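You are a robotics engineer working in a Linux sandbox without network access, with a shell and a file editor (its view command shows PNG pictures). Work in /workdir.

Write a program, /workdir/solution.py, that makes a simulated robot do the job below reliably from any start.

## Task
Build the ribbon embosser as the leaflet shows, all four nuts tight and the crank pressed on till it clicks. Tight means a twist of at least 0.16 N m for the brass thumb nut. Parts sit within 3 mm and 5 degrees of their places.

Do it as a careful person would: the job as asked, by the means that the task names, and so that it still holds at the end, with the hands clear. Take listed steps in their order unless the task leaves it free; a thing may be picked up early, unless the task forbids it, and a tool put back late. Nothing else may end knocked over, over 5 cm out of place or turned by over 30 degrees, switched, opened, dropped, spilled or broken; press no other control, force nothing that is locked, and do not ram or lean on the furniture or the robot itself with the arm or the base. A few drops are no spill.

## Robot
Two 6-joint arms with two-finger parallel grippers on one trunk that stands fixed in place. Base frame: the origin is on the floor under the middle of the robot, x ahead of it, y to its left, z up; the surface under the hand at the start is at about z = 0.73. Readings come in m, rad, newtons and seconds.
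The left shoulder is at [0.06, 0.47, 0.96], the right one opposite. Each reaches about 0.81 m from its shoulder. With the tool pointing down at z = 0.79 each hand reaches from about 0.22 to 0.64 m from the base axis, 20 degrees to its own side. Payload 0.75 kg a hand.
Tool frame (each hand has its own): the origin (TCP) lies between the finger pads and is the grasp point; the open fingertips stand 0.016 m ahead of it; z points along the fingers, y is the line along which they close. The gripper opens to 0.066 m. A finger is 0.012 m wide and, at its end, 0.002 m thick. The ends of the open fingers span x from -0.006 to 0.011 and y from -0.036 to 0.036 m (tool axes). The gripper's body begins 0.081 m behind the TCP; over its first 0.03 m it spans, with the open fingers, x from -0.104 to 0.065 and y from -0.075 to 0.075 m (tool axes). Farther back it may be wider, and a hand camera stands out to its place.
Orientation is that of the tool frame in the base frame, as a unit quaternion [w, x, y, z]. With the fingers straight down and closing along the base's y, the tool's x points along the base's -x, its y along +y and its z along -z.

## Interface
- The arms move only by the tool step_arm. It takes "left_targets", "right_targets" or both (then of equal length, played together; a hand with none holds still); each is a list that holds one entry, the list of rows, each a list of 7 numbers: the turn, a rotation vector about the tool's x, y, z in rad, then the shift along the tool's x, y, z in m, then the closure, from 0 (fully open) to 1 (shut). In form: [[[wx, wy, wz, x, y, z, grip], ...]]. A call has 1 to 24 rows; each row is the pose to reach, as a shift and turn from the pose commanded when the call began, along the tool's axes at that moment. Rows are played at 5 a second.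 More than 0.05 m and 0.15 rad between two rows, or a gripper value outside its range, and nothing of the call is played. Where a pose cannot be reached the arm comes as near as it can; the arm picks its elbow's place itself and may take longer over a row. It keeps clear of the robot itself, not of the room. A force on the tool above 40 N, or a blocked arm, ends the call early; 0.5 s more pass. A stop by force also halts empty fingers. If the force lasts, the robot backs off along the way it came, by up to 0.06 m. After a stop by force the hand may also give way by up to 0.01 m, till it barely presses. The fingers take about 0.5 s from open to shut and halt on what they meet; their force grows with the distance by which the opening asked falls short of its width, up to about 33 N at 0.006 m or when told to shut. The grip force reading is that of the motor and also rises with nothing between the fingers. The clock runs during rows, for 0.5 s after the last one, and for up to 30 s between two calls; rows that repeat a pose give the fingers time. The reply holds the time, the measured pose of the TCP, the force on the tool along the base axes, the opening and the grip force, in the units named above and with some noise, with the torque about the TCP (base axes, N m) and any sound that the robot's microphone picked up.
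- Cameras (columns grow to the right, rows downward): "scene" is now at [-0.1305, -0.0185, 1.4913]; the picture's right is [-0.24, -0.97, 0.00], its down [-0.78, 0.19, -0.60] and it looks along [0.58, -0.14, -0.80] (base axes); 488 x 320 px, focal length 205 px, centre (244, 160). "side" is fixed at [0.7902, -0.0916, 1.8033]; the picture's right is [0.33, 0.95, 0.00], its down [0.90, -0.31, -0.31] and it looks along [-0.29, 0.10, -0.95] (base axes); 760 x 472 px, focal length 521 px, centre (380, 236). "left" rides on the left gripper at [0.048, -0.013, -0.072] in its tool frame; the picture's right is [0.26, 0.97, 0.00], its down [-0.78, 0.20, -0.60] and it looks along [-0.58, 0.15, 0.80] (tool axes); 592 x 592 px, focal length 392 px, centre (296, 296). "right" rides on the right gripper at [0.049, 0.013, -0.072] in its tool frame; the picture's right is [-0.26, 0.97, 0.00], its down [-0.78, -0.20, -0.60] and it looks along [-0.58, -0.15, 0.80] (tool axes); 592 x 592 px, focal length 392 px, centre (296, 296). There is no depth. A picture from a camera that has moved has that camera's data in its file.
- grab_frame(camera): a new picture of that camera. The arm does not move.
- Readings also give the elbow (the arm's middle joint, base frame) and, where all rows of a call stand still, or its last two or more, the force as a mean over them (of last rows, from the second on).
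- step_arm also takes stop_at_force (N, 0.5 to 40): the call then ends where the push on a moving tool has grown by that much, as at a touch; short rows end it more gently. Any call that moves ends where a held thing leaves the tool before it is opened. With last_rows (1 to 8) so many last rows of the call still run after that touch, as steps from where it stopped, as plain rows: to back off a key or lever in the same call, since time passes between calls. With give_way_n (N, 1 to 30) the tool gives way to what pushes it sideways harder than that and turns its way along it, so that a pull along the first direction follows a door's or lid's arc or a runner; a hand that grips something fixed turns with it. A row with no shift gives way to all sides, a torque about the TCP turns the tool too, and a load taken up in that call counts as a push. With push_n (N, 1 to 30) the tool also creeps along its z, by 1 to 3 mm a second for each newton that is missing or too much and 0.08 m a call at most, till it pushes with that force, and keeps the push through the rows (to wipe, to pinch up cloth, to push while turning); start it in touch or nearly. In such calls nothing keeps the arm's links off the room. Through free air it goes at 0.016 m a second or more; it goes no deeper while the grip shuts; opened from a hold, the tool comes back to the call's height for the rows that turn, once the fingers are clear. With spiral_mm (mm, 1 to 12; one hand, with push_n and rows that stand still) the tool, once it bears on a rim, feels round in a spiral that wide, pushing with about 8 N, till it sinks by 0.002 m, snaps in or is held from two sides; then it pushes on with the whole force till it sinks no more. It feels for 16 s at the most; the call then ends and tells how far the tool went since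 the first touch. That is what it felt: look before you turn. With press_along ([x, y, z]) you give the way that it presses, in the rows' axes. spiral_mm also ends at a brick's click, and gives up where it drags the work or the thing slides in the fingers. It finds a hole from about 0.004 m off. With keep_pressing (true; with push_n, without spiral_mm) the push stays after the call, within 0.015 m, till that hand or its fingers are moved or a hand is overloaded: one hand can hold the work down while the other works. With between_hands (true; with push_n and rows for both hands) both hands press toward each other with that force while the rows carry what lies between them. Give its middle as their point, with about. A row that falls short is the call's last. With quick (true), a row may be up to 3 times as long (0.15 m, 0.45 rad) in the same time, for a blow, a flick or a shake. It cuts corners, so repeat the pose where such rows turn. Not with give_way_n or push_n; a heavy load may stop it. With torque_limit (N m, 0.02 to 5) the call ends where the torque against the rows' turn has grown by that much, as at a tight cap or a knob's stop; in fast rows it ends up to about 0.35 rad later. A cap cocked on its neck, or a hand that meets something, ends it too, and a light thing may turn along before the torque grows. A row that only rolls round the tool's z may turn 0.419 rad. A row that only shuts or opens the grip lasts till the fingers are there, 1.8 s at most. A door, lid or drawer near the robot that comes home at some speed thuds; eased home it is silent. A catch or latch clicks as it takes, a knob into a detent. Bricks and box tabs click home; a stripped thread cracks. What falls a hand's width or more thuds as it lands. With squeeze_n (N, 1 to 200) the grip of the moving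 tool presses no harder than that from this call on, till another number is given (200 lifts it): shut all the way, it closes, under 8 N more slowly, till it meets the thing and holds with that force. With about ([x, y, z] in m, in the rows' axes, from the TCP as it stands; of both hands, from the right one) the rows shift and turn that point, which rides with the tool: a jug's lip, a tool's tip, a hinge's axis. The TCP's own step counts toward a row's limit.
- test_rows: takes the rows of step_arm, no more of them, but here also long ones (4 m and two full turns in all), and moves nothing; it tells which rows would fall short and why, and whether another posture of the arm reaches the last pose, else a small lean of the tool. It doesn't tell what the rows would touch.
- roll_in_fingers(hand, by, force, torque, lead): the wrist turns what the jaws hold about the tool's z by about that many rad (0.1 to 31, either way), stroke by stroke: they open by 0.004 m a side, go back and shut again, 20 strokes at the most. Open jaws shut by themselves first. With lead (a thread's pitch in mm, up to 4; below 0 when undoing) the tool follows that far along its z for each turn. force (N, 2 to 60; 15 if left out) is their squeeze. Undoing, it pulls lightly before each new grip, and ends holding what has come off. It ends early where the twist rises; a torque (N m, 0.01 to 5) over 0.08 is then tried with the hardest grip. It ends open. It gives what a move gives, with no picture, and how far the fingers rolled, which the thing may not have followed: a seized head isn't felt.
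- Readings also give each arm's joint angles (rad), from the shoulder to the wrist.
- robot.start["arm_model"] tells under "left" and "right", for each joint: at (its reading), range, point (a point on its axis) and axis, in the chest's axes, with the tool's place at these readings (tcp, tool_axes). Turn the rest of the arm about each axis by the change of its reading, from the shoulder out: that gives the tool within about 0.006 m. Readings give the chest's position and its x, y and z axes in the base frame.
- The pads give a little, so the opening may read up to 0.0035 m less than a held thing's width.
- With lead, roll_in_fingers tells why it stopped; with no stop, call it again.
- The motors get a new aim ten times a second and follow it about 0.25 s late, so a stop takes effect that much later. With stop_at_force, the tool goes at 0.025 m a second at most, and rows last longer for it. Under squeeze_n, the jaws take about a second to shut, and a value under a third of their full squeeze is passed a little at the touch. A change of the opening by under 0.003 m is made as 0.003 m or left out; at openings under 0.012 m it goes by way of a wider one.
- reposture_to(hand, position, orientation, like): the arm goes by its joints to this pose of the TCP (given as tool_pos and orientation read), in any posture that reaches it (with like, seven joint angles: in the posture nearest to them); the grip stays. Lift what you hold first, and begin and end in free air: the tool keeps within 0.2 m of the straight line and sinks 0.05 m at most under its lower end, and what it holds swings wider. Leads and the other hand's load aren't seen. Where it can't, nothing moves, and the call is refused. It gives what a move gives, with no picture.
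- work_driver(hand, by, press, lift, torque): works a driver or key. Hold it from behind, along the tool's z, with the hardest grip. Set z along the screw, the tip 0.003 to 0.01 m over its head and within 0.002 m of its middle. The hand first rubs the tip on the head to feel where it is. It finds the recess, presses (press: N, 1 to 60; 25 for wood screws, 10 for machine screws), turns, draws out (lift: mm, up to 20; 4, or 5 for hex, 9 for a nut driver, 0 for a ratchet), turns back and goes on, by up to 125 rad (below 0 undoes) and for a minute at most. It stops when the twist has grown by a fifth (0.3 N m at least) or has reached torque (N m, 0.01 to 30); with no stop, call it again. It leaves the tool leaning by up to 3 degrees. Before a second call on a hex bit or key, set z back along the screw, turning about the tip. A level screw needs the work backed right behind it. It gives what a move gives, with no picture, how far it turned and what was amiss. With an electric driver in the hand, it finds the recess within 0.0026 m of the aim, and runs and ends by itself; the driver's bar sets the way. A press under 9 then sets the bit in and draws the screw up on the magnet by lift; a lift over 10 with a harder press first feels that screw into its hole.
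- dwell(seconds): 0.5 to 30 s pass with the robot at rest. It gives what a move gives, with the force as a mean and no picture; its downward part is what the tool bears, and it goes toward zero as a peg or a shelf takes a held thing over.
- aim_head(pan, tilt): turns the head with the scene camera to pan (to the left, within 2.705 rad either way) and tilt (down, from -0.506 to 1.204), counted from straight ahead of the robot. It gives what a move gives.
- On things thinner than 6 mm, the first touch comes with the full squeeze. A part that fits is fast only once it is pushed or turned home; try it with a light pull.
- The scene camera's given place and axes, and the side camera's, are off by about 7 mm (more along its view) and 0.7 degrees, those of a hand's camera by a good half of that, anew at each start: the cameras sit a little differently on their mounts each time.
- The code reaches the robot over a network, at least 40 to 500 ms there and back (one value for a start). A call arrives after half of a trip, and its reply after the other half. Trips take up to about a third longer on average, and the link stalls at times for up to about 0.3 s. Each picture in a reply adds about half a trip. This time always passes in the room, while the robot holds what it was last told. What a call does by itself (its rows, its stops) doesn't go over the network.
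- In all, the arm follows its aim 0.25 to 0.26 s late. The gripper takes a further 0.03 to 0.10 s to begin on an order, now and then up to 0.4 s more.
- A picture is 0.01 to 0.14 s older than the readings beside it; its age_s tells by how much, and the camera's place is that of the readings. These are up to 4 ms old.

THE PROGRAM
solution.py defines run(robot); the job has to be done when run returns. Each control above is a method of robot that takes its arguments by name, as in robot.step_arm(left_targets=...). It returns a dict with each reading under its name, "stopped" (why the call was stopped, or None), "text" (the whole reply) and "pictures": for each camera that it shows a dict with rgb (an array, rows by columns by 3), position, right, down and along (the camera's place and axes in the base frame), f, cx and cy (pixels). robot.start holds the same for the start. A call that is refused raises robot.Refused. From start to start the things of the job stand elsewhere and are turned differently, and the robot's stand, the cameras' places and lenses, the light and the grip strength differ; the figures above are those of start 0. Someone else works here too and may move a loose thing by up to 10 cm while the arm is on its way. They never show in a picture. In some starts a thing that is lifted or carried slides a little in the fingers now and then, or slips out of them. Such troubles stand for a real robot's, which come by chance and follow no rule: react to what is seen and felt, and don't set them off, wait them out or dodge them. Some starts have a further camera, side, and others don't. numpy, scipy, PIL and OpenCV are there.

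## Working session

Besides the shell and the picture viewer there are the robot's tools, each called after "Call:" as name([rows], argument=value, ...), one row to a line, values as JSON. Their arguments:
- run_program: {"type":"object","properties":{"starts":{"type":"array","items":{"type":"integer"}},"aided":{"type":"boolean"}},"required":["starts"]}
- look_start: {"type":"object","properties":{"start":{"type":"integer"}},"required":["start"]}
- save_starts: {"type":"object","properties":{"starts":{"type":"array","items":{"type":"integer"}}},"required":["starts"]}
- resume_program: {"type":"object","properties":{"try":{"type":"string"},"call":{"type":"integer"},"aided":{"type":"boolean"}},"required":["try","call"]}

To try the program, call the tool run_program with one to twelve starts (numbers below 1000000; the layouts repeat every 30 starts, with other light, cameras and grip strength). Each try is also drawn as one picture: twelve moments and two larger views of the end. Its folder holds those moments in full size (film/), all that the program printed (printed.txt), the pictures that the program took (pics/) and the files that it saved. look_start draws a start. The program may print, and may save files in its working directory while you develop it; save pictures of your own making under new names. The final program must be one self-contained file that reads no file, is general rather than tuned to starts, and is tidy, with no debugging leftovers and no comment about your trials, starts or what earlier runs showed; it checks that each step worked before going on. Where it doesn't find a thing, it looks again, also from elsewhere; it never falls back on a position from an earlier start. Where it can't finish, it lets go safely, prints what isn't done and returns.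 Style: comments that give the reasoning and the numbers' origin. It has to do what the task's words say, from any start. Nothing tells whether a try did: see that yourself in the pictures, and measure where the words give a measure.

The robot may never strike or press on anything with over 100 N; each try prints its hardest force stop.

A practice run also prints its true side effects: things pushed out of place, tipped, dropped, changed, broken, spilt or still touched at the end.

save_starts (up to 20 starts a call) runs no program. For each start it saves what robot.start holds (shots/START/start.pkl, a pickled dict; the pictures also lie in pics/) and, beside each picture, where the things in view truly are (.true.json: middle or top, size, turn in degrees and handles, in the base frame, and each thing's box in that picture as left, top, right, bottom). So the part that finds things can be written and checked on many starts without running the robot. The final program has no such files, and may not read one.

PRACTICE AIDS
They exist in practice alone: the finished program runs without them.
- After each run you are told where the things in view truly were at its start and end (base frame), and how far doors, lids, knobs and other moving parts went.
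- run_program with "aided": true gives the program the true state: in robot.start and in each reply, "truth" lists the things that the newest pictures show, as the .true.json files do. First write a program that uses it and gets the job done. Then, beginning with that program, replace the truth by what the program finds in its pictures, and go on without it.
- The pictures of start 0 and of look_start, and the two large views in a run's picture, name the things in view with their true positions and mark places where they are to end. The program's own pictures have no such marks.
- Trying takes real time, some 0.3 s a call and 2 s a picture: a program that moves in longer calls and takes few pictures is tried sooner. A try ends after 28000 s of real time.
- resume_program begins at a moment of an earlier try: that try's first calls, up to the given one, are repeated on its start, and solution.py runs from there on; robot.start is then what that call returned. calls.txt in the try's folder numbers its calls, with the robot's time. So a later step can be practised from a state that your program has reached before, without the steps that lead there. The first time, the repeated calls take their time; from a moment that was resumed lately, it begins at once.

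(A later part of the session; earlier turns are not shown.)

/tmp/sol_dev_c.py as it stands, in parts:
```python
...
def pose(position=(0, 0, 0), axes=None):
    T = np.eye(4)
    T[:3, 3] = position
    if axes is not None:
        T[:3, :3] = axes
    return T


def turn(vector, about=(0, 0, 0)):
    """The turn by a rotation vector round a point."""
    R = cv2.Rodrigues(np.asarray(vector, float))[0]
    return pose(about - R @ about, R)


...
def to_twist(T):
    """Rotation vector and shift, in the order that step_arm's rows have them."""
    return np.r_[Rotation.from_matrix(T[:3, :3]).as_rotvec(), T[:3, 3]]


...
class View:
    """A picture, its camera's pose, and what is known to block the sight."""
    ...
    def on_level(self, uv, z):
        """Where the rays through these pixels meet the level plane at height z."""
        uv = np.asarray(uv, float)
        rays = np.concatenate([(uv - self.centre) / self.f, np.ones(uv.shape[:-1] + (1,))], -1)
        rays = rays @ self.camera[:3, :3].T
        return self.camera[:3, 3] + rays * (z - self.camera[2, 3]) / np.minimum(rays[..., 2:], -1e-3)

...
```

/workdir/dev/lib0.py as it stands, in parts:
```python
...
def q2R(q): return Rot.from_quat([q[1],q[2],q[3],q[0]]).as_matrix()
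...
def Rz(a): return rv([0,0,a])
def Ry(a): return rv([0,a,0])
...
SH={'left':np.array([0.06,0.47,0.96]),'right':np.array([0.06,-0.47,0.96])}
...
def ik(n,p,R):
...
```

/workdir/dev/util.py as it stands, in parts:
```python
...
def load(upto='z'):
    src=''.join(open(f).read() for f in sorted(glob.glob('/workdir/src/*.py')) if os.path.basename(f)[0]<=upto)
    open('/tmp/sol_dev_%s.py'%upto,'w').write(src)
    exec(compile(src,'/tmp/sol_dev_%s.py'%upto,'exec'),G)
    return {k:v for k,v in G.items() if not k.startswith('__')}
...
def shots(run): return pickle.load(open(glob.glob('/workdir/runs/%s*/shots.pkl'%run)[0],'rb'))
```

```bash
cd /workdir; export OMP_NUM_THREADS=1; cat > /tmp/fr.py <<'E'
import sys;sys.path.insert(0,'dev')
from lib0 import *
np.set_printoptions(precision=1,suppress=True,linewidth=200)
for s in (24,34):
    L=pickle.load(open('runs/009_start%d/log.pkl'%s,'rb'))
    print(s)
    prev=None
    for tag,p,R,r in L[:48]:
        qc=ik('right',p,R);q=np.array(r['right_joint angles'])[[0,1,3,4,5,6]]
        qm=ik('right',np.array(r['right_tool_pos']),q2R(r['right_orientation']))
        e=(qm-qc+np.pi)%(2*np.pi)-np.pi
        d=(qc-prev+np.pi)%(2*np.pi)-np.pi if prev is not None else qc*0;prev=qc
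        print(tag.ljust(5),d*1e3,e*1e3,(np.array(r['right_tool_pos'])-p)*1e3,np.array(r['right_contact_force']))
E
python3 /tmp/fr.py
```

```text
24
go    [0. 0. 0. 0. 0. 0.] [ 2.7  4.9 -8.7  2.3  9.9 -0.5] [-0.2  1.6  0.4] [ 6.6  4.6 -0.6]
dwell [0. 0. 0. 0. 0. 0.] [ 1.7  3.4 -2.6  4.7  1.3 -4.9] [-0.5  1.4 -0.6] [ 7.1  4.9 -0.4]
dwell [0. 0. 0. 0. 0. 0.] [ 1.8  3.  -1.6  4.7  0.7 -2.8] [-0.7  1.3 -0.7] [ 5.2  3.8 -1.6]
dwell [0. 0. 0. 0. 0. 0.] [ 1.7  2.6 -1.   4.7  0.5 -2.8] [-0.8  1.2 -0.7] [ 4.6  4.2 -1. ]
up    [ 0.  -1.8 -1.3  0.   3.1  0. ] [ 1.7  4.   0.9  4.7 -2.8 -2.9] [-0.9  1.1 -1.7] [ 2.8  2.5 -0.7]
up    [ 0.  -1.8 -1.3  0.   3.1  0. ] [ 1.7  5.8  2.2  4.7 -5.9 -2.9] [-0.9  1.1 -2.7] [ 3.9  2.5 -3.6]
up    [ 0.  -1.8 -1.4  0.   3.1  0. ] [ 2.   7.5  2.4  4.2 -5.1 -2.3] [-1.2  0.9 -3.4] [ 2.9  2.6 -4.6]
up    [ 0.  -1.8 -1.4  0.   3.1  0. ] [ 2.2  9.1  3.2  3.7 -4.7 -1.8] [-1.6  0.6 -4.2] [ 3.7  2.2 -5.1]
up    [ 0.  -1.7 -1.4  0.   3.1  0. ] [ 2.2 10.7  4.5  3.7 -7.5 -1.8] [-1.6  0.6 -5.1] [ 3.4  3.1 -4.2]
up    [ 0.  -1.7 -1.4  0.   3.1  0. ] [ 1.5 12.8  5.   4.6 -5.7 -4.9] [-2.1  0.1 -6. ] [ 2.8  1.9 -5.8]
up    [ 0.  -1.7 -1.4  0.   3.1  0. ] [ 1.2 12.3  6.8  5.9 -5.5 -6. ] [-2.7 -0.2 -6.3] [ 2.   2.1 -6.4]
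up    [ 0.  -1.7 -1.4  0.   3.1  0. ] [ 2.  13.8  7.5  4.  -6.4 -4.2] [-2.8 -0.3 -7. ] [ 1.2  1.4 -7. ]
up    [ 0.  -1.7 -1.4  0.   3.1  0. ] [ 1.3 12.3  8.4  5.4 -4.3 -5.6] [-3.3 -0.7 -6.7] [ 1.1  0.9 -7.6]
up    [ 0.  -1.7 -1.4  0.   3.1  0. ] [ 1.8 11.2  8.4  5.4 -3.2 -5. ] [-3.5 -0.6 -6.3] [ 0.3  1.5 -8.1]
up    [ 0.  -1.7 -1.4  0.   3.1  0. ] [ 1.1 10.7  9.2  5.4 -3.4 -5.6] [-3.5 -0.9 -6.3] [ 1.2  1.8 -7.2]
up    [ 0.  -1.7 -1.4  0.   3.1  0. ] [ 1.4 12.4  7.1  5.4 -3.  -5.4] [-3.1 -0.5 -6.4] [ 0.9  0.8 -7.2]
down  [ 0.   3.4  2.9  0.  -6.3  0. ] [ 2.1  8.3  4.   4.   2.5 -3.9] [-2.9 -0.3 -4.1] [ 2.9  1.9 -3.7]
down  [ 0.   3.4  2.8  0.  -6.3  0. ] [ 1.6  4.   2.   5.   3.2 -5. ] [-2.2  0.2 -2. ] [ 2.9  2.3 -1.3]
down  [ 0.   3.5  2.8  0.  -6.2  0. ] [ 0.7  0.9 -1.3  6.   4.1 -6.4] [-1.1  0.8  0. ] [ 2.8  1.9 -0.2]
down  [ 0.   3.5  2.8  0.  -6.2  0. ] [ 0.6 -2.7 -4.7  7.1  5.5 -7.2] [-0.2  1.6  2.2] [4.1 2.5 0.5]
down  [ 0.   3.5  2.7  0.  -6.2  0. ] [ 0.1 -7.1 -4.2  8.1  3.7 -8.2] [0.2 1.9 3.7] [2.2 1.4 2.8]
down  [ 0.   3.6  2.7  0.  -6.2  0. ] [-0.3 -9.7 -6.2  7.3  4.  -8.2] [1.1 2.2 5.2] [0.5 0.8 5. ]
down  [ 0.   3.6  2.6  0.  -6.2  0. ] [  0.  -10.8  -5.8   7.3   4.7  -7.9] [0.9 2.2 5.5] [0.8 0.9 4.9]
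down  [ 0.   3.6  2.6  0.  -6.2  0. ] [ -0.3 -10.4  -5.5   7.4   4.1  -8.3] [1.  2.1 5.3] [1.4 0.8 3.9]
down  [ 0.   3.7  2.5  0.  -6.2  0. ] [ -0.2 -10.5  -7.1   7.4   5.7  -8.2] [1.2 2.3 5.7] [0.5 0.4 4.4]
down  [ 0.   3.7  2.5  0.  -6.2  0. ] [ 0.2 -9.3 -6.8  7.4  4.3 -7.9] [1.2 2.5 5.2] [2.2 1.3 4.4]
down  [ 0.   3.7  2.5  0.  -6.2  0. ] [ 0.9 -9.9 -8.1  5.5  7.2 -6.2] [1.2 2.4 5.7] [0.8 0.5 4.2]
down  [ 0.   3.8  2.4  0.  -6.2  0. ] [-0.1 -8.5 -7.7  7.5  4.3 -8.2] [1.5 2.6 5.1] [1.1 0.8 4.4]
rand  [ -1.8 -50.4 -11.4 -12.1  39.6 -11.7] [ 1.4 14.7  6.  11.3 -2.8 -4.3] [-3.6  0.4 -7. ] [ 0.8  0.2 -7.2]
rand  [ 12.6  59.2 -35.6 -12.5   2.7  35.1] [ -3.7 -14.4  14.3  11.3  -5.5  -7.2] [-2.6 -1.3  1.8] [-7.9 -5.7  0.4]
rand  [ 65.6 -73.8 171.9 -27.3 -98.3  99.3] [-0.9 10.2 -8.6  8.   6.8 -4.1] [ 0.1  1.3 -1.5] [ 7.8  6.3 -3.6]
rand  [ -74.1   46.2 -142.    64.8   71.9 -132.7] [ -0.7 -10.    7.2   7.3  -1.6  -5.4] [-1.8 -0.1  1.9] [-7.8 -5.4  0. ]
rand  [  3.5  54.1 -39.2 -67.3  13.8  35.8] [ -3.7 -11.    7.5  12.8  -1.6 -10.9] [-1.7 -0.3  2.3] [-7.8 -5.3  0.5]
rand  [ -4.6 -70.2  63.3  64.6  -3.9 -35.5] [ 2.  10.1 -3.7 -0.6 -0.2 -0.3] [ 0.   0.8 -2.8] [ 9.1  5.9 -2.2]
rand  [ -2.6 -80.1  66.5  19.6 -68.7 -76.9] [ 3.5 12.  -6.9  5.9  4.4 -1.8] [-0.7  2.2 -2.6] [ 7.9  6.5 -1.3]
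rand  [  -5.4  123.9 -139.6  -19.7  120.7   45.2] [  3.4 -12.5  11.7  10.3  -5.2  -6.6] [-3.5  1.2  1.8] [-7. -5.  0.]
rand  [  28.1   73.1 -126.6  -59.    65.6   55.7] [ -6.  -12.7  11.1  14.1  -5.6  -8.9] [-1.5 -1.   2.1] [-7.7 -5.5  0.4]
rand  [  -5.3 -130.4  207.7   45.9 -130.5   13.3] [  0.4  15.5 -13.8   4.4  10.3  -8. ] [ 0.8  1.7 -2.2] [ 9.   6.2 -2.6]
rand  [-39.5 -47.7 -25.6  -7.9 118.8 -34.3] [  2.7  11.4  11.5  10.3 -10.8  -1.7] [-3.7  0.8 -7.1] [-0.3  1.2 -7.7]
rand  [ 38.7 109.  -68.4 -19.1 -44.9  26.8] [-3.3 -9.9  6.9  9.7  5.7 -2.1] [-2.5 -1.4  2. ] [-6.9 -6.   1.3]
rand  [-23.8 -54.5 -11.2 -43.7  55.3 -37.5] [ 1.9 17.5  0.8 11.1  3.8  3.4] [-3.3  1.  -6.9] [ 1.1  0.8 -7. ]
rand  [ 35.3  36.1  47.   60.7 -91.9  67.3] [ -4.3 -12.5  -5.6   4.6   4.4  -5.2] [2.2 0.6 6.2] [1.5 0.8 3.9]
rand  [  10.7  -92.6  104.1   46.2  -74.6 -107.3] [-2.4  7.5 -1.1  2.2 -0.2  0.3] [ 0.3 -0.5 -2.4] [ 8.6  7.  -1. ]
rand  [-14.8  95.3 -95.9 -41.   71.9  68.7] [  1.  -11.8  11.4  12.   -4.4  -7.9] [-3.3  0.5  1.6] [-7.7 -5.8  0.1]
rand  [-24.7  40.1  12.9 -38.3  -7.5 -32.1] [  5.5 -11.8  -1.7   8.5   0.6   1.1] [-0.7  3.8  4.7] [-1.  -0.6  3.5]
rand  [  3.5 -76.3  14.7  20.3   9.2  26.6] [-1.3 10.  -2.9  1.  -4.5 -6.4] [ 1.1  0.5 -3. ] [ 9.3  6.3 -4. ]
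rand  [ 68.3 -33.2 100.4  27.7 -75.8  53.8] [-2.   9.8 -6.4  1.2  5.4 -1.6] [ 0.7 -0.1 -1.9] [ 8.2  6.7 -2.1]
rand  [ -92.1   41.8 -123.7   16.9   92.  -109.1] [  2.4 -13.   13.5   3.9  -8.3  -0.2] [-2.7 -0.   1.4] [-7.3 -5.2 -0.1]
34
go    [0. 0. 0. 0. 0. 0.] [  8.5  -9.  -10.7  -0.5  12.6  10.7] [-0.2  3.7  6.1] [0.3 0.6 3.6]
dwell [0. 0. 0. 0. 0. 0.] [ 7.5 -8.8 -7.2 -0.5  8.8  9.8] [-0.4  3.1  5.1] [0.8 0.4 4.3]
dwell [0. 0. 0. 0. 0. 0.] [ 8.3 -8.4 -6.6 -2.4  9.  11.5] [-0.6  2.9  4.8] [-0.2  0.3  3.2]
dwell [0. 0. 0. 0. 0. 0.] [ 8.  -8.6 -5.5 -2.4  8.1 11.3] [-0.7  2.7  4.6] [-0.8  1.3  3.6]
up    [ 0.  -1.8 -1.3  0.   3.1  0. ] [ 6.7 -6.6 -4.1 -2.3  4.7  9.9] [-0.4  2.3  3.5] [-0.3  0.   2.2]
up    [ 0.  -1.8 -1.3  0.   3.1  0. ] [ 5.3 -4.7 -2.6 -2.3  1.3  8.6] [-0.1  1.9  2.4] [-0.6  0.1  0.8]
up    [ 0.  -1.8 -1.4  0.   3.1  0. ] [ 4.8 -2.6 -1.7 -0.9 -0.1  7.3] [-0.3  1.8  1.4] [-1.5 -1.1 -0.1]
up    [ 0.  -1.8 -1.4  0.   3.1  0. ] [ 5.2 -0.9 -0.2 -1.4 -0.5  7.9] [-0.8  1.5  0.4] [-0.4 -0.1 -1. ]
up    [ 0.  -1.7 -1.4  0.   3.1  0. ] [ 6.   1.1  0.7 -3.8  0.5 10. ] [-1.3  1.  -0.6] [-1.   0.7 -0.7]
up    [ 0.  -1.7 -1.4  0.   3.1  0. ] [ 2.5  4.4 -0.1 -1.5  4.1  3.3] [-1.3 -0.1 -1.6] [-2.1  0.4 -3.6]
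up    [ 0.  -1.7 -1.4  0.   3.1  0. ] [ 2.4  5.   2.1 -1.5  1.3  5.2] [-1.5 -0.3 -2.4] [-1.  -1.6 -2.9]
up    [ 0.  -1.7 -1.4  0.   3.1  0. ] [ 2.4  6.5  3.4 -1.5 -1.6  5.2] [-1.5 -0.3 -3.3] [-1.3 -1.3 -3.2]
up    [ 0.  -1.7 -1.4  0.   3.1  0. ] [ 3.   7.6  5.  -2.  -1.4  6. ] [-2.1 -0.6 -4.1] [-2.1 -1.2 -4.6]
up    [ 0.  -1.7 -1.4  0.   3.1  0. ] [ 3.2  9.2  5.9 -2.4 -1.1  6.4] [-2.5 -0.9 -4.9] [ 0.5  0.7 -4.8]
up    [ 0.  -1.7 -1.4  0.   3.1  0. ] [ 1.8 10.5  7.1 -1.1 -2.   4.4] [-2.6 -1.3 -5.7] [ 1.2  1.9 -6.1]
up    [ 0.  -1.7 -1.4  0.   3.1  0. ] [ 2.5 12.2  6.5 -2.9 -2.   6. ] [-2.5 -1.3 -6.2] [ 0.1 -0.6 -6.4]
down  [ 0.   3.4  2.9  0.  -6.3  0. ] [ 1.7  8.   4.5 -1.1  3.1  2.2] [-2.5 -1.3 -4.1] [ 2.3  2.  -2.6]
down  [ 0.   3.4  2.8  0.  -6.3  0. ] [ 1.8  4.2  1.8 -2.   5.2  2.9] [-1.8 -0.9 -2. ] [ 3.1  3.1 -0.9]
down  [ 0.   3.5  2.8  0.  -6.2  0. ] [ 2.3  1.3 -2.2 -2.9  7.7  3.8] [-0.9 -0.2  0.1] [0.1 1.5 1.3]
down  [ 0.   3.5  2.8  0.  -6.2  0. ] [ 2.  -2.9 -4.3 -3.3  6.8  3.8] [0.2 0.4 2.2] [3.5 2.3 3.3]
down  [ 0.   3.5  2.7  0.  -6.2  0. ] [ 1.5 -6.5 -2.3 -2.3  2.8  2.8] [0.5 0.6 3. ] [2.1 1.4 4. ]
down  [ 0.   3.6  2.7  0.  -6.2  0. ] [ 3.1 -5.5 -4.9 -4.2  5.6  5.4] [0.6 1.  3.3] [-0.3 -1.2  3.1]
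down  [ 0.   3.6  2.6  0.  -6.2  0. ] [ 2.1 -4.3 -8.2 -2.3  6.6  3.3] [1.4 1.5 3.7] [ 0.2 -0.3  3.9]
down  [ 0.   3.6  2.6  0.  -6.2  0. ] [ 2.  -3.8 -9.9 -2.3  7.7  3.3] [1.7 1.7 3.9] [0.9 1.  4.4]
down  [ 0.   3.7  2.5  0.  -6.2  0. ] [ 1.3 -5.5 -8.2 -0.4  6.5  1.5] [1.5 1.6 4.1] [0.4 1.8 3.4]
down  [ 0.   3.7  2.5  0.  -6.2  0. ] [  2.2  -3.8 -10.   -2.3   7.7   3.5] [1.7 1.8 3.9] [0.8 0.  3.9]
down  [ 0.   3.7  2.5  0.  -6.2  0. ] [  2.5  -4.8 -11.7  -2.3  10.5   3.8] [1.8 2.  4.7] [-0.4  0.6  3.9]
down  [ 0.   3.8  2.4  0.  -6.2  0. ] [  2.8  -3.2 -11.7  -2.4   8.9   4.1] [1.9 2.2 4.1] [0.8 1.3 4.6]
rand  [ -1.8 -50.4 -11.4 -12.1  39.6 -11.7] [ 1.9 18.2  0.9  2.2  1.8  1.1] [-2.3 -0.3 -7. ] [ 0.9  2.1 -6.1]
rand  [ 12.6  59.2 -35.6 -12.5   2.7  35.1] [ -4.4 -10.5   8.9   5.2   2.4  -0.6] [-1.8 -2.3  1.7] [-6.3 -6.1  0.4]
rand  [ 65.6 -73.8 171.9 -27.3 -98.3  99.3] [ 1.7 12.  -6.2 -1.2  6.8  6.2] [-0.3  0.2 -2.6] [ 7.4  5.4 -3. ]
rand  [ -74.1   46.2 -142.    64.8   71.9 -132.7] [  6.2 -10.3  11.5  -1.5  -5.4   6.2] [-3.1  0.3  0.9] [-6.9 -5.8 -0.3]
rand  [  3.5  54.1 -39.2 -67.3  13.8  35.8] [ 2.4 -9.3  9.6  4.1 -4.7 -3.9] [-2.4  0.3  1.2] [-7.6 -4.2 -0.8]
rand  [ -4.6 -70.2  63.3  64.6  -3.9 -35.5] [  3.2  18.3 -11.8  -6.4   3.3   6. ] [ 1.6  1.3 -3.8] [ 8.   6.1 -3.3]
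rand  [ -2.6 -80.1  66.5  19.6 -68.7 -76.9] [ 1.1 12.5 -9.1 -3.6  8.8  1.3] [ 0.6  0.2 -2.3] [ 7.7  6.5 -0.6]
rand  [  -5.4  123.9 -139.6  -19.7  120.7   45.2] [ -3.4 -12.6  11.8   7.   -5.7  -9.7] [-1.6 -1.3  1.8] [-6.3 -4.7 -0.3]
rand  [  28.1   73.1 -126.6  -59.    65.6   55.7] [-5.  -8.   8.7  7.  -3.  -4.6] [-1.  -1.7  0.9] [-6.7 -5.2 -0.4]
rand  [  -5.3 -130.4  207.7   45.9 -130.5   13.3] [  0.4  19.9 -11.5  -3.2   8.4  -1.7] [ 0.9  0.2 -4.4] [ 8.   6.1 -1.9]
rand  [-39.5 -47.7 -25.6  -7.9 118.8 -34.3] [ 7.  15.3  7.8  0.4 -9.5  5.3] [-2.9  1.1 -7.5] [ 0.6  1.2 -6.8]
rand  [ 38.7 109.  -68.4 -19.1 -44.9  26.8] [-6.3 -5.2  7.3  2.7  2.5  0.6] [-1.  -3.2  0.1] [-5.9 -5.5  2. ]
rand  [-23.8 -54.5 -11.2 -43.7  55.3 -37.5] [-1.2 16.4  5.2  6.4 -1.7  0.6] [-2.4 -0.8 -7.6] [ 0.5  0.6 -7.2]
rand  [ 35.3  36.1  47.   60.7 -91.9  67.3] [-7.4 -7.9 -8.5 -4.2  6.  -3.7] [ 4.1 -1.3  5.2] [1.2 0.8 4.4]
rand  [  10.7  -92.6  104.1   46.2  -74.6 -107.3] [  0.5  15.7 -12.6  -6.7  10.4   6.4] [ 1.6  0.1 -2.5] [ 8.3  6.  -1.9]
rand  [-14.8  95.3 -95.9 -41.   71.9  68.7] [  4.8 -11.5   4.9   1.6   3.3  -0.6] [-2.5  0.7  3.1] [-7.4 -4.9  0.6]
rand  [-24.7  40.1  12.9 -38.3  -7.5 -32.1] [  1.7 -13.   -5.    8.1   7.9   3.3] [0.1 2.5 6. ] [-0.1  1.4  4.1]
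rand  [  3.5 -76.3  14.7  20.3   9.2  26.6] [-4.1 13.8 -6.9  1.9  0.  -7.7] [ 1.8 -0.1 -3.4] [ 8.2  5.9 -3.3]
rand  [ 68.3 -33.2 100.4  27.7 -75.8  53.8] [-4.1 12.9 -6.8 -4.5  6.5  3.6] [ 1.5 -1.6 -2.9] [ 7.8  6.5 -2.6]
rand  [ -92.1   41.8 -123.7   16.9   92.  -109.1] [-2.  -8.4  9.1 -5.8 -2.9  0.5] [-0.7 -2.6  0.8] [-6.5 -4.2 -1.5]
```

View /workdir/start0/pics/000_side.png

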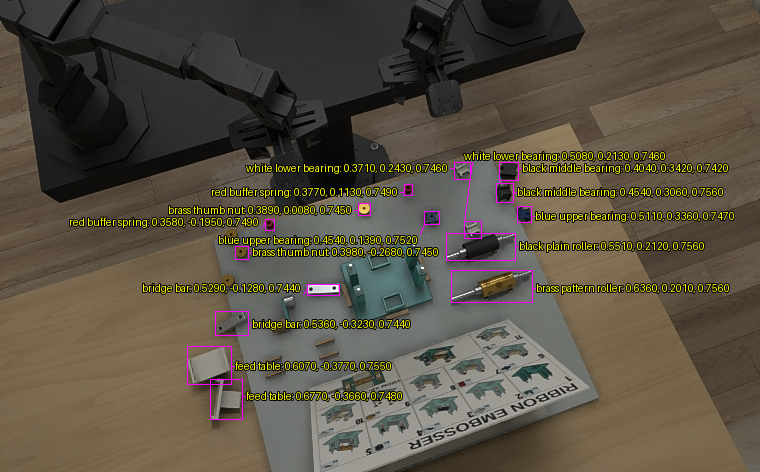

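```bash
cd /workdir; export OMP_NUM_THREADS=1; cat > /tmp/st.py <<'E'
import sys;sys.path.insert(0,'dev')
from lib0 import *
import glob
np.set_printoptions(precision=4,suppress=True,linewidth=200)
for s in range(0,30,4):
    d=pickle.load(open('shots/%d/start.pkl'%s,'rb'))
    if s==0: print([k for k in d]);print(json.dumps(d['arm_model']['left'])[:1500])
    print(s,d['chest position'],d['chest axes'][0],d['head pan, tilt'],d['left_tool_pos'],d['right_tool_pos'],{k:round(v['f'],1) for k,v in d['pictures'].items()},d['pictures']['scene']['position'])
def fk(n,q):
    T=np.eye(4);T[:3,3]=SH[n]
    def H(R=np.eye(3),p=(0,0,0)):
        M=np.eye(4);M[:3,:3]=R;M[:3,3]=p;return M
    return T@H(Rz(q[0]))@H(Ry(q[1]))@H(Ry(q[2]),(0.0596,0,.3))@H(Rz(q[3]),(0,0,.3))@H(Ry(q[4]))@H(Rz(q[5]))@H(p=(0,0,.1997))
for run in ('006','007'):
  S=pickle.load(open(glob.glob('runs/%s*/shots.pkl'%run)[0],'rb'))
  for sh in S[::5]:
    n=sh['arm'];r=sh['read'];q=np.array(r[n+'_joint angles'])[[0,1,3,4,5,6]]
    qi=ik(n,np.array(r[n+'_tool_pos']),q2R(r[n+'_orientation']))
    print(n,q,qi)
E
python3 /tmp/st.py
```

```text
['stopped', 'text', 'clock', 'left_tool_pos', 'left_orientation', 'left_contact_force', 'left_wrist_torque', 'left_gripper_width', 'left_finger_force', 'left_joint angles', 'left_elbow', 'right_tool_pos', 'right_orientation', 'right_contact_force', 'right_wrist_torque', 'right_gripper_width', 'right_finger_force', 'right_joint angles', 'right_elbow', 'chest position', 'chest axes', 'head pan, tilt', 'pictures', 'arm_model']
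{"at": [0.8889, 0.19879, 0.00017, 1.47864, -0.00052, 1.48056, 0.88558], "range": [[-3.05433, 3.05433], [-1.81514, 1.22173], [0.0, 0.0], [0.03491, 3.10669], [-3.05433, 3.05433], [-1.8326, 2.19911], [-3.05433, 3.05433]], "point": [[0.06, 0.47, -0.0481], [0.06, 0.47, 0.0], [0.06, 0.47, 0.0], [0.1341, 0.3787, 0.2823], [0.2595, 0.2243, 0.261], [0.3221, 0.1471, 0.2504], [0.3211, 0.1484, 0.1457]], "axis": [[0.0, 0.0, -1.0], [0.7764, 0.6302, 0.0], [0.0, 0.0, 0.0], [0.7764, 0.6302, 0.0], [-0.6266, 0.772, 0.1064], [0.7765, 0.6302, 0.0005], [0.0099, -0.013, 0.9999]], "slides": [false, false, false, false, false, false, false], "tcp": [0.3202, 0.1497, 0.0507], "tool_axes": [[-1.0, 0.0025, 0.0092], [0.0026, 0.9999, 0.013], [-0.0091, 0.013, -0.9999]]}
0 [-0.0002, -0.0002, 0.9599] [1.0, 0.0, 0.0] [-0.237, 0.929] [0.3203, 0.1497, 1.0106] [0.3374, -0.1015, 0.996] {'scene': 205.3, 'right': 392.2, 'left': 392.2, 'side': 520.7} [-0.1305 -0.0185  1.4913]
4 [0.0001, 0.0, 0.96] [1.0, 0.0, 0.0] [0.162, 0.787] [0.3315, 0.1198, 1.0105] [0.382, -0.2277, 1.0189] {'scene': 201.4, 'right': 392.2, 'left': 392.2, 'side': 594.9} [-0.1211  0.0141  1.5031]
8 [0.0, 0.0, 0.9599] [1.0, 0.0, 0.0] [0.056, 0.761] [0.2849, 0.0419, 1.0376] [0.3927, -0.2419, 1.027] {'scene': 205.5, 'right': 392.2, 'left': 392.2, 'side': 582.8} [-0.1188  0.0049  1.5054]
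12 [-0.0, 0.0, 0.96] [1.0, 0.0004, 0.0] [0.061, 0.819] [0.2826, 0.0585, 1.0448] [0.3752, -0.1816, 1.0051] {'scene': 238.4, 'right': 392.2, 'left': 392.2, 'side': 571.5} [-0.1218  0.0052  1.5004]
16 [0.0001, 0.0, 0.9601] [1.0, 0.0, 0.0] [0.19, 0.841] [0.3248, 0.1379, 0.9937] [0.4559, -0.3007, 0.9966] {'scene': 190.8, 'right': 392.2, 'left': 392.2, 'side': 523.6} [-0.1245  0.0159  1.4984]
20 [0.0001, 0.0, 0.9602] [1.0, 0.0, 0.0] [-0.19, 0.89] [0.3202, 0.1498, 1.0648] [0.3209, -0.1468, 1.0044] {'scene': 242.9, 'right': 392.2, 'left': 392.2, 'side': 536.8} [-0.1273 -0.0153  1.4944]
24 [0.0, 0.0, 0.96] [1.0, 0.0, 0.0] [-0.012, 0.956] [0.3188, 0.1531, 1.0573] [0.3348, -0.1094, 1.0404] {'scene': 219.8, 'right': 392.2, 'left': 392.2, 'side': 635.9} [-0.13   -0.001   1.4892]
28 [0.0001, 0.0001, 0.9601] [1.0, 0.0, 0.0] [-0.243, 0.897] [0.337, 0.1038, 1.0246] [0.2628, -0.1201, 1.0865] {'scene': 251.6, 'right': 392.2, 'left': 392.2, 'side': 648.4} [-0.1286 -0.0195  1.4939]
right [0.922 0.649 1.084 0.028 1.426 0.667] [0.9203 0.6491 1.0825 0.0288 1.4267 0.6673]
right [ 0.995  0.742  0.944 -0.051  1.449  1.091] [ 0.9946  0.7427  0.9421 -0.0519  1.4498  1.0907]
right [ 0.333  0.499  1.78  -0.164  0.56   0.199] [ 0.333   0.4993  1.7811 -0.1645  0.5586  0.2013]
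right [ 0.253  0.349  2.112  0.506  0.501 -1.475] [ 0.2531  0.3484  2.1129  0.5109  0.5003 -1.4791]
right [ 0.387  0.435  1.977 -0.044  1.098 -0.374] [ 0.3876  0.4334  1.9779 -0.0444  1.0968 -0.3719]
left [ 0.902  0.354  2.068 -0.272  0.609  0.864] [-0.9038  0.3538  2.0685  0.2749  0.6088 -0.8692]
left [0.848 0.532 1.707 0.122 1.258 0.003] [-0.848   0.5311  1.7068 -0.1231  1.2568 -0.0038]
left [ 0.525  0.431  1.834  0.192  0.73  -1.086] [-0.5257  0.4306  1.8351 -0.1925  0.7274  1.0843]
left [ 0.929  0.55   1.356 -0.014  0.997 -0.197] [-0.9292  0.5486  1.3593  0.0117  0.9931  0.1986]
```

```bash
cd /workdir; python3 -c "
import cv2,glob,numpy as np
T=[]
for s in (3,14,22,27):
    a=cv2.imread(glob.glob('shots/%d/pics/*scene.png'%s)[0]);T.append(cv2.resize(a,None,fx=1.5,fy=1.5,interpolation=cv2.INTER_CUBIC))
cv2.imwrite('/tmp/a.png',np.vstack([np.hstack(T[:2]),np.hstack(T[2:])]))
"
```

```text
(no output)
```

View /tmp/a.png

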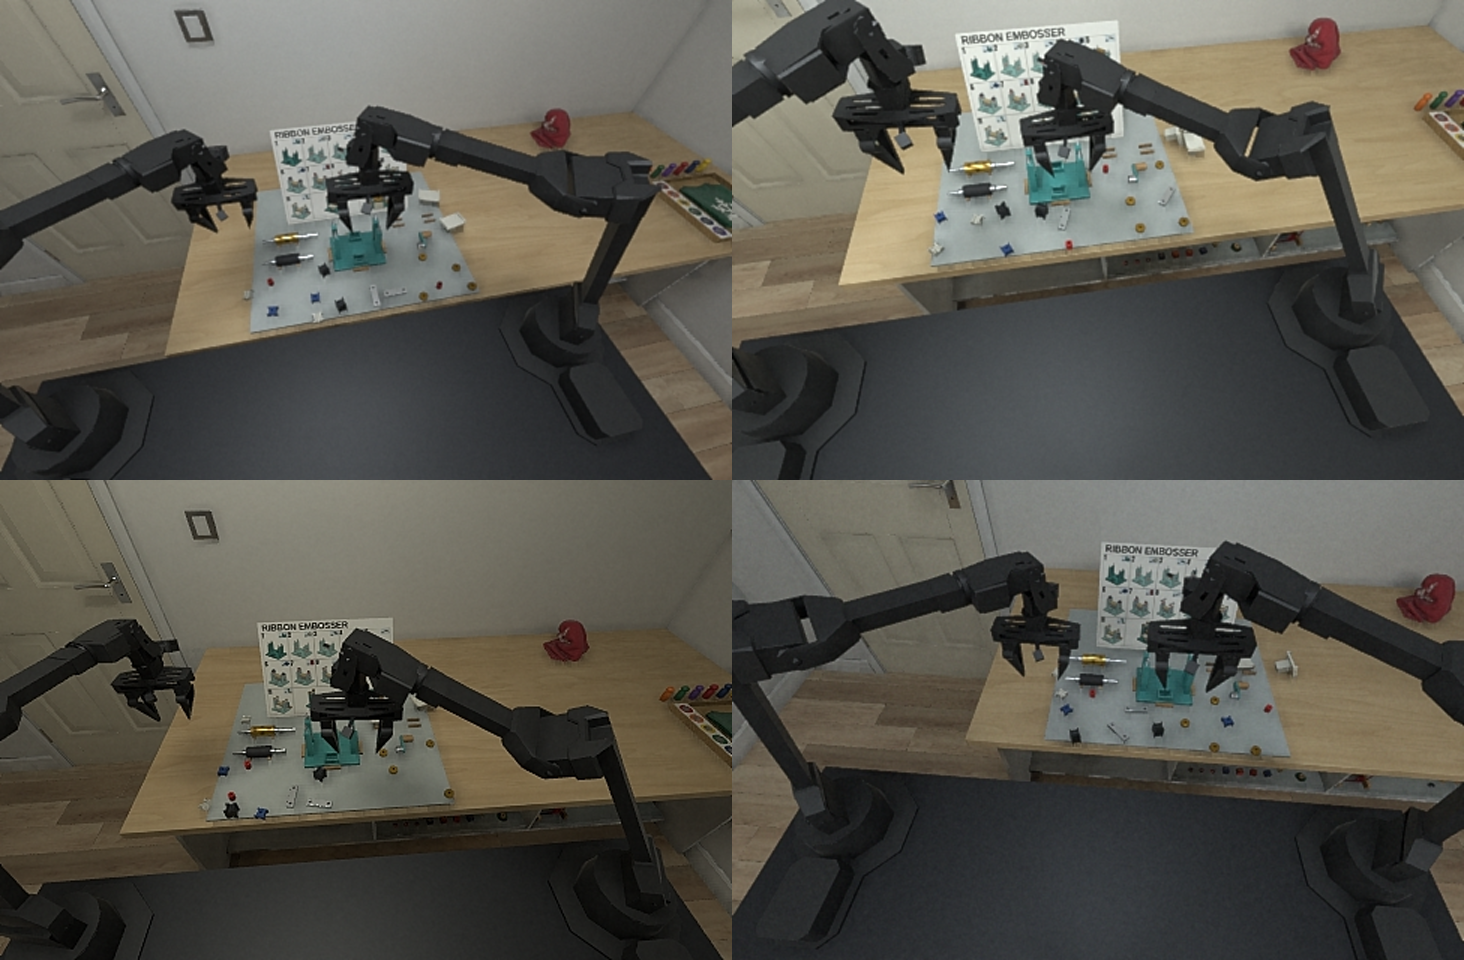

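```bash
cd /workdir; export OMP_NUM_THREADS=1; cat > /tmp/st.py <<'E'
import sys;sys.path.insert(0,'dev')
from util import *
globals().update(load('c'))
np.set_printoptions(precision=4,suppress=True,linewidth=200)
def V(s,c): return View(pickle.load(open('shots/%d/start.pkl'%s,'rb'))['pictures'][c])
for z in (0.80,0.833,0.86):
    v=V(22,'scene');print(z,v.on_level(np.array([[300,862-480],[600,845-480]])/1.5,z)[:,:2].ravel(),end=' ')
    v=V(0,'side');print(v.on_level(np.array([[585,32],[44,200],[400,97]]),z)[:,:2].ravel())
# exact link constants
A=[]
for s in range(30):
    d=pickle.load(open('shots/%d/start.pkl'%s,'rb'))
    for n in ('left','right'):
        m=d['arm_model'][n];P=np.array(m['point']);at=m['at'];ax=np.array(m['axis']);tcp=np.array(m['tcp']);R=np.array(m['tool_axes'])
        sg=-1 if n=='left' else 1
        q=np.array([sg*at[0],at[1],at[3],sg*at[4],at[5],sg*at[6]])
        R1=turn(q[0]*Z)@turn(q[1]*Y);R2=R1@turn(q[2]*Y);R5=R2@turn(q[3]*Z)@turn(q[4]*Y)@turn(q[5]*Z)
        A.append(np.r_[R1[:3,:3].T@(P[3]-P[1]),R2[:3,:3].T@(P[5]-P[3]),R5[:3,:3].T@(tcp-P[5]),to_twist(inv(R5)@pose(axes=R.T))[:3],np.array(d[n+'_tool_pos'])-tcp-[0,0,.96]])
A=np.array(A);print(A.mean(0));print(A.std(0))
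E
python3 /tmp/st.py; python3 - <<'E'
import json,glob,numpy as np
for s in range(30):
    T=[]
    for f in glob.glob('/workdir/shots/%d/pics/*.true.json'%s):
        j=json.load(open(f));j=j if isinstance(j,list) else j.get('things',j)
        T+=j
    d={(t['name'],tuple(t['centre'])):t for t in T}
    b=[t for t in d.values() if t['name'].startswith('black plain')][0]['centre']
    print(s,b[:2],' '.join('%s:%d@%.0f,%.0f'%(t['name'].split()[0][:3]+t['name'].split()[-1][:3],t['tilt'],(t['centre'][0]-b[0]-.006)*1e3,(t['centre'][1]-b[1]+.212)*1e3) for t in d.values() if t['tilt']>3),'minx %.3f'%min(t['centre'][0] for t in d.values()))
E
```

```text
0.8 [ 0.1952  0.1086  0.1888 -0.5337] [ 0.1702  0.6251  0.1851 -0.618   0.1938  0.1614]
0.833 [ 0.1805  0.1033  0.1744 -0.509 ] [ 0.1906  0.6015  0.205  -0.6007  0.2135  0.1531]
0.86 [ 0.1685  0.0989  0.1626 -0.4888] [ 0.2072  0.5822  0.2213 -0.5866  0.2295  0.1463]
[ 0.0595 -0.      0.3    -0.      0.      0.3    -0.0001 -0.      0.1998 -0.     -0.0008  0.      0.      0.     -0.    ]
[0.     0.     0.     0.     0.     0.     0.     0.     0.     0.0001 0.0001 0.0008 0.0001 0.0001 0.0001]
0 [0.551, 0.212] blabea:90@-153,342 blubea:26@-46,336 bribar:15@-21,-323 feetab:69@120,-366 blarol:90@-6,212 brarol:90@79,201 minx 0.358
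1 [0.551, 0.112] whibea:27@19,333 blarol:90@-6,212 brarol:90@79,201 minx 0.350
2 [0.501, 0.212] blarol:90@-6,212 brarol:90@79,201 minx 0.298
3 [0.451, 0.112] whibea:28@-98,327 blarol:90@-6,212 brarol:90@79,201 minx 0.251
4 [0.451, 0.162] whibea:28@-178,333 blarol:90@-6,212 brarol:90@79,201 minx 0.268
5 [0.451, 0.212] blabea:90@-94,349 blarol:90@-6,212 brarol:90@79,201 branut:23@-9,-331 minx 0.281
6 [0.451, 0.212] redspr:90@19,344 blarol:90@-6,212 brarol:90@79,201 branut:90@-172,-334 minx 0.256
7 [0.501, 0.162] blarol:90@-6,212 brarol:90@79,201 minx 0.304
8 [0.501, 0.112] blabea:90@30,345 blarol:90@-6,212 brarol:90@79,201 minx 0.300
9 [0.451, 0.162] whibea:27@51,333 blabea:90@-90,347 feetab:69@83,-388 blarol:90@-6,212 brarol:90@79,201 minx 0.261
10 [0.551, 0.162] whibea:23@-11,328 blarol:90@-6,212 brarol:90@79,201 minx 0.349
11 [0.501, 0.112] blubea:23@-211,333 blarol:90@-6,212 brarol:90@79,201 minx 0.296
12 [0.551, 0.112] blarol:90@-6,212 brarol:90@79,201 minx 0.350
13 [0.551, 0.162] blabea:25@-109,330 redspr:90@49,338 blabea:90@16,341 feetab:69@31,-382 blarol:90@-6,212 brarol:90@79,201 minx 0.405
14 [0.551, 0.212] feetab:69@139,-359 blarol:90@-6,212 brarol:90@79,201 minx 0.348
15 [0.451, 0.162] whibea:26@-24,336 blarol:90@-6,212 brarol:90@79,201 minx 0.248
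16 [0.501, 0.162] blarol:90@-6,212 brarol:90@79,201 minx 0.298
17 [0.551, 0.212] blabea:90@-19,348 feetab:60@149,-368 blarol:90@-6,212 brarol:90@79,201 branut:26@-21,-330 minx 0.361
18 [0.501, 0.162] whibea:24@19,327 blarol:90@-6,212 brarol:90@79,201 minx 0.300
19 [0.501, 0.262] blarol:90@-6,212 brarol:90@79,201 minx 0.302
20 [0.501, 0.162] redspr:90@-80,338 blabea:90@50,339 blarol:90@-6,212 brarol:90@79,201 minx 0.300
21 [0.501, 0.212] blabea:90@-113,346 blarol:90@-6,212 brarol:90@79,201 minx 0.303
22 [0.551, 0.262] whibea:26@-166,330 blarol:90@-6,212 brarol:90@79,201 minx 0.350
23 [0.551, 0.212] whibea:30@-79,325 blarol:90@-6,212 brarol:90@79,201 minx 0.349
24 [0.451, 0.162] blarol:90@-6,212 brarol:90@79,201 minx 0.273
25 [0.551, 0.162] blubea:27@-212,319 blarol:90@-6,212 brarol:90@79,201 minx 0.345
26 [0.451, 0.212] blabea:20@-166,339 bribar:17@20,-329 blarol:90@-6,212 brarol:90@79,201 minx 0.268
27 [0.551, 0.062] feetab:69@115,-379 blarol:90@-6,212 brarol:90@79,201 minx 0.350
28 [0.551, 0.112] blabea:90@-106,358 feetab:60@116,-377 blarol:90@-6,212 brarol:90@79,201 minx 0.359
29 [0.501, 0.112] blarol:90@-6,212 brarol:90@79,201 minx 0.302
```

```bash
cd /workdir; export OMP_NUM_THREADS=1; cat > /tmp/st.py <<'E'
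import sys;sys.path.insert(0,'dev')
from util import *
from lib0 import q2R,ik
globals().update(load('c'))
np.set_printoptions(precision=2,suppress=True,linewidth=200)
def fk(q): return pose([.06,-.47,.96])@turn(q[0]*Z)@turn(q[1]*Y)@pose([.0595,0,.3])@turn(q[2]*Y)@pose([0,0,.3])@turn(q[3]*Z)@turn(q[4]*Y)@turn(q[5]*Z)@pose([0,0,.1998])
for s in (24,34,64,94):
    L=pickle.load(open('runs/009_start%d/log.pkl'%s,'rb'))
    E=[];D=[];prev=None
    for tag,p,R,r in L:
        q=np.array(r['right_joint angles'])[[0,1,3,4,5,6]];T=fk(q)
        E.append(np.r_[T[:3,3]-r['right_tool_pos'],to_twist(inv(T)@pose(axes=q2R(r['right_orientation'])))[:3]]*1e3)
        qc=ik('right',p,R)
        if tag=='rand': D.append(np.r_[qc-prev,qc-q])
        prev=qc
    E=np.array(E);D=np.array(D)*1e3;print(s,E.mean(0),E.std(0))
    for j in range(6):
        a=D[D[:,j]>25,6+j];b=D[D[:,j]<-25,6+j]
        print('   joint',j,'b %.1f bias %.1f sd %.1f %.1f'%((a.mean()-b.mean())/2,(a.mean()+b.mean())/2,a.std(),b.std()),end=';')
    print()
    print(np.array([np.array(r['right_joint angles'])[[0,1,3,4,5,6]] for _,_,_,r in L[:10]]).T*1e3)
E
python3 /tmp/st.py
```

```text
24 [-0.02 -0.06 -0.07 -0.21 -0.74  0.59] [0.23 0.31 0.29 1.22 1.05 1.2 ]
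   joint 0 b 2.8 bias 1.6 sd 1.9 1.9;   joint 1 b 12.1 bias -2.8 sd 3.3 4.5;   joint 2 b 8.1 bias 0.8 sd 3.5 4.3;   joint 3 b 5.1 bias -9.1 sd 2.3 3.8;   joint 4 b 4.6 bias -0.2 sd 3.8 3.4;   joint 5 b 5.1 bias 5.3 sd 4.6 3.5;
[[ 634.  634.  634.  634.  634.  634.  634.  634.  634.  634.]
 [ 209.  209.  209.  209.  209.  208.  208.  208.  208.  208.]
 [1927. 1930. 1932. 1932. 1932. 1932. 1932. 1932. 1932. 1932.]
 [   3.    5.    5.    5.    5.    5.    5.    5.    5.    5.]
 [1012. 1005. 1005. 1005. 1005. 1005. 1007. 1011. 1011. 1014.]
 [ 630.  628.  628.  628.  628.  628.  628.  628.  628.  627.]]
34 [-0.09 -0.05 -0.01 -0.06 -0.64  0.81] [0.25 0.26 0.32 1.03 1.05 1.03]
   joint 0 b 3.0 bias 2.7 sd 2.3 3.9;   joint 1 b 12.4 bias -5.7 sd 4.5 4.8;   joint 2 b 8.9 bias 2.5 sd 4.5 3.3;   joint 3 b 4.4 bias -3.1 sd 3.5 5.2;   joint 4 b 5.9 bias -2.2 sd 3.0 4.2;   joint 5 b 3.1 bias 2.9 sd 5.7 4.3;
[[ 641.  641.  641.  641.  639.  637.  637.  637.  637.  635.]
 [ 195.  197.  197.  197.  197.  197.  197.  197.  197.  197.]
 [1923. 1927. 1929. 1929. 1929. 1929. 1929. 1929. 1929. 1929.]
 [   0.    0.    0.   -2.   -2.   -2.   -2.   -2.   -2.   -2.]
 [1016. 1012. 1012. 1011. 1011. 1011. 1012. 1014. 1018. 1023.]
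 [ 642.  642.  642.  642.  641.  639.  639.  639.  639.  637.]]
64 [-0.17  0.05 -0.03  0.07 -0.51  1.02] [0.24 0.31 0.33 1.15 1.14 1.16]
   joint 0 b 3.8 bias 2.6 sd 2.2 1.9;   joint 1 b 11.3 bias -3.4 sd 2.6 4.5;   joint 2 b 7.9 bias 1.6 sd 2.7 3.6;   joint 3 b 4.9 bias -8.2 sd 4.9 3.0;   joint 4 b 4.4 bias 0.0 sd 4.5 2.8;   joint 5 b 3.3 bias 5.7 sd 4.3 4.9;
[[ 634.  634.  634.  634.  634.  634.  634.  634.  634.  634.]
 [ 197.  197.  197.  199.  199.  199.  199.  199.  199.  199.]
 [1929. 1932. 1932. 1934. 1934. 1934. 1934. 1934. 1934. 1934.]
 [   3.    3.    3.    3.    3.    3.    3.    3.    5.    5.]
 [1004. 1002. 1002. 1000. 1000. 1000. 1004. 1007. 1009. 1012.]
 [ 628.  627.  627.  627.  627.  627.  627.  625.  625.  625.]]
94 [-0.07 -0.08 -0.03  0.05 -0.8   0.72] [0.28 0.25 0.31 0.97 1.1  1.08]
   joint 0 b 3.1 bias 2.3 sd 2.0 1.6;   joint 1 b 12.0 bias -5.1 sd 2.6 2.8;   joint 2 b 8.2 bias 0.7 sd 2.1 3.0;   joint 3 b 4.5 bias -8.8 sd 3.7 4.3;   joint 4 b 4.8 bias -0.6 sd 3.7 2.7;   joint 5 b 2.7 bias 5.7 sd 4.4 4.5;
[[ 637.  637.  637.  637.  637.  635.  635.  635.  635.  635.]
 [ 202.  202.  202.  202.  202.  202.  202.  202.  202.  202.]
 [1922. 1925. 1925. 1925. 1927. 1927. 1927. 1927. 1927. 1927.]
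 [   3.    3.    3.    3.    3.    3.    3.    3.    5.    5.]
 [1018. 1012. 1012. 1012. 1012. 1012. 1016. 1019. 1021. 1021.]
 [ 637.  637.  637.  635.  635.  635.  635.  634.  632.  630.]]
```

```bash
cd /workdir; export OMP_NUM_THREADS=1; df -h /workdir /tmp | tail -2; ls runs/007_start24 runs/007_start24/pics | head -20; head -c 600 runs/007_start24/calls.txt; python3 - <<'E'
import pickle,sys,json,glob
sys.path.insert(0,'dev')
from shapes import *
d=pickle.load(open('dev/b3.pkl','rb'))
P=d[2] if not isinstance(d,dict) else d['P']
print({k:round(float(v),2) for k,v in P.items()})
objs=d[1] if not isinstance(d,dict) else d['objs']
F=[o for o in objs if o['name']=='frame'][0]['T']
for o in objs: print(o['name'],to_twist(inv(F)@o['T'])*[57.3,57.3,57.3,1e3,1e3,1e3])
j=json.load(open(glob.glob('shots/24/pics/*side.true.json')[0]));j=j if isinstance(j,list) else j['things']
seen=set()
for t in j:
    if t['name'] not in seen: print({k:v for k,v in t.items() if k!='box'});seen.add(t['name'])
E
```

```text
/dev/vda        252G  1.7G   80G   3% /
/dev/vda        252G  1.7G   80G   3% /
runs/007_start24:
calls.txt
film
film.png
pics
printed.txt
shots.pkl
solution.py

runs/007_start24/pics:
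000_left.json
000_left.png
000_right.json
000_right.png
000_scene.json
000_scene.png
000_side.json
000_side.png
007_right.json
007_right.png
1 2.0 s step_arm
2 4.3 s step_arm
3 5.7 s step_arm
4 8.2 s step_arm
5 9.9 s step_arm
6 10.3 s grab_frame
7 12.3 s step_arm
8 15.2 s step_arm
9 16.9 s step_arm
10 17.3 s grab_frame
11 19.2 s step_arm
12 22.2 s step_arm
13 23.9 s step_arm
14 24.3 s grab_frame
15 26.2 s step_arm
16 29.2 s step_arm
17 30.9 s step_arm
18 31.3 s grab_frame
19 33.3 s step_arm
20 36.2 s step_arm
21 37.9 s step_arm
22 38.3 s grab_frame
23 40.3 s step_arm
24 43.2 s step_arm
25 44.9 s step_arm
26 45.3 s grab_frame
27 47.2 s step_arm
28 49.8 s step_arm
29 51.3 s step_arm
30 51.7 s grab_frame
31 53.4 s step_arm
32 56.0 s s{'bx': 65.33, 'by': 81.63, 'bh': 10.73, 'bb': 1.5, 'px0': 9.99, 'px1': 31.9, 'py': 61.98, 'pt': 8.03, 'ph': 107.79, 'pb': 2.0, 'floor': 24.86, 'sx': 23.93, 'sr': 2.85, 'sh': 131.1, 'kx': 46.17, 'kox': 16.04, 'koy': 20.08, 'kix': 10.72, 'kiy': 16.19, 'kh': 24.07, 'kb': 1.0, 'mx0': -205.0, 'mx1': 350.0, 'my0': -308.0, 'my1': 312.0, 'cx': 71.42, 'cw': 4.7, 'cl': 24.95, 'cy': 85.83, 'ch': 6.47, 'bw': 8.79, 'bl': 32.81, 'bt': 10.36, 'hs': 24.01, 'hr': 3.78, 'fy': 11.73, 'fx': 13.96, 'fi': 8.66, 'ix': 9.48, 'gr': 5.41, 'wh': 13.87, 'wg': 13.64, 'kh2': 34.07, 'kg': 34.0, 'uh': 13.66, 'ug': 0.0, 'pr': 2.89, 'pgh': 25.79, 'spr': 8.36, 'sph': 19.05, 'spi': 3.4, 'spc': 3.54, 'nr': 12.25, 'nh': 12.55, 'ni': 3.2, 'dr': 16.81, 'dl': 34.81, 'cr': 8.98, 'cl2': 47.05, 'ar': 4.95, 'al': 76.47, 'al2': 98.42, 'tx': 23.83, 'ty': 35.95, 't0': 37.37, 't1': 42.38, 't2': 48.35, 'ri': 31.37, 'ox': 10.08, 'oy': 15.04, 'ur': 10.98, 'ul': 18.3, 'at': 5.44, 'arr': 10.66, 'arm': 42.07, 'wr': 10.99, 'wl': 39.03, 'br': 5.03}
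white [  -0.11   -0.08   16.27 -163.09  176.12   -1.  ]
black [   0.06   -0.09 -166.75  -95.97    0.98   -0.79]
blue [  -0.01   -0.1   -48.56 -111.01   75.01   -0.87]
spring [ -0.08  -0.12  22.97 -50.15 201.09  -0.66]
bar [   0.03   -0.14  -90.14 -145.09  -44.73   -0.76]
table [  -0.03   -0.09   -0.04   89.87 -154.79   -0.12]
white [  0.03  -0.09 -72.1  -62.01 319.12  -1.18]
black [ -0.06   0.04  72.23 -90.02 240.08  -0.92]
blue [  -0.1    -0.03   86.18 -154.07  220.09   -0.97]
spring [   0.05   -0.1  -119.01 -183.07 -213.18   -0.54]
bar [  -0.22    0.09  157.14  -54.13 -133.89   -0.7 ]
table [  -0.07   -0.16  -31.84  133.93 -282.     -0.16]
plain [ -0.07  -0.08  -0.03  -5.88 212.11  15.73]
brass [  0.05  -0.08   0.05  79.08 212.11  15.64]
nut [   0.01   -0.11  -66.95 -184.14 -139.06   -0.69]
nut [  -0.12   -0.01  115.09  -96.46 -307.38   -0.46]
frame [0. 0. 0. 0. 0. 0.]
cleats [-0.02 -0.07  0.   -0.16  0.16 -0.65]
nut [  -0.05   -0.08    0.77 -187.89   16.8    -0.84]
nut [  -0.06   -0.07   -0.59  -69.7  -209.47   -0.44]
crank [   0.01    0.27   -0.03  -25.21 -208.62   10.  ]
{'name': 'white lower bearing', 'centre': [0.294, 0.126, 0.746], 'size': [0.023, 0.028, 0.014], 'yaw': -74.0, 'tilt': 0, 'foot_top_z': [0.739, 0.753]}
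{'name': 'black middle bearing', 'centre': [0.361, -0.049, 0.756], 'size': [0.023, 0.028, 0.034], 'yaw': 104.0, 'tilt': 0, 'foot_top_z': [0.739, 0.773]}
{'name': 'blue upper bearing', 'centre': [0.346, 0.025, 0.752], 'size': [0.023, 0.028, 0.026], 'yaw': -138.0, 'tilt': 0, 'foot_top_z': [0.739, 0.765]}
{'name': 'red buffer spring', 'centre': [0.407, 0.151, 0.749], 'size': [0.017, 0.017, 0.02], 'yaw': 23.0, 'tilt': 0, 'foot_top_z': [0.739, 0.759]}
{'name': 'bridge bar', 'centre': [0.312, -0.095, 0.744], 'size': [0.018, 0.066, 0.011], 'yaw': -90.0, 'tilt': 0, 'foot_top_z': [0.739, 0.75]}
{'name': 'feed table', 'centre': [0.547, -0.205, 0.764], 'size': [0.072, 0.048, 0.05], 'yaw': -90.0, 'tilt': 0, 'foot_top_z': [0.739, 0.789]}
{'name': 'black plain roller', 'centre': [0.451, 0.162, 0.756], 'size': [0.034, 0.034, 0.154], 'yaw': 0.0, 'tilt': 90, 'foot_top_z': [0.738, 0.774]}
{'name': 'brass pattern roller', 'centre': [0.536, 0.151, 0.756], 'size': [0.034, 0.034, 0.176], 'yaw': 0.0, 'tilt': 90, 'foot_top_z': [0.738, 0.774]}
{'name': 'brass thumb nut', 'centre': [0.273, -0.189, 0.745], 'size': [0.025, 0.025, 0.013], 'yaw': -67.0, 'tilt': 0, 'foot_top_z': [0.739, 0.752]}
```

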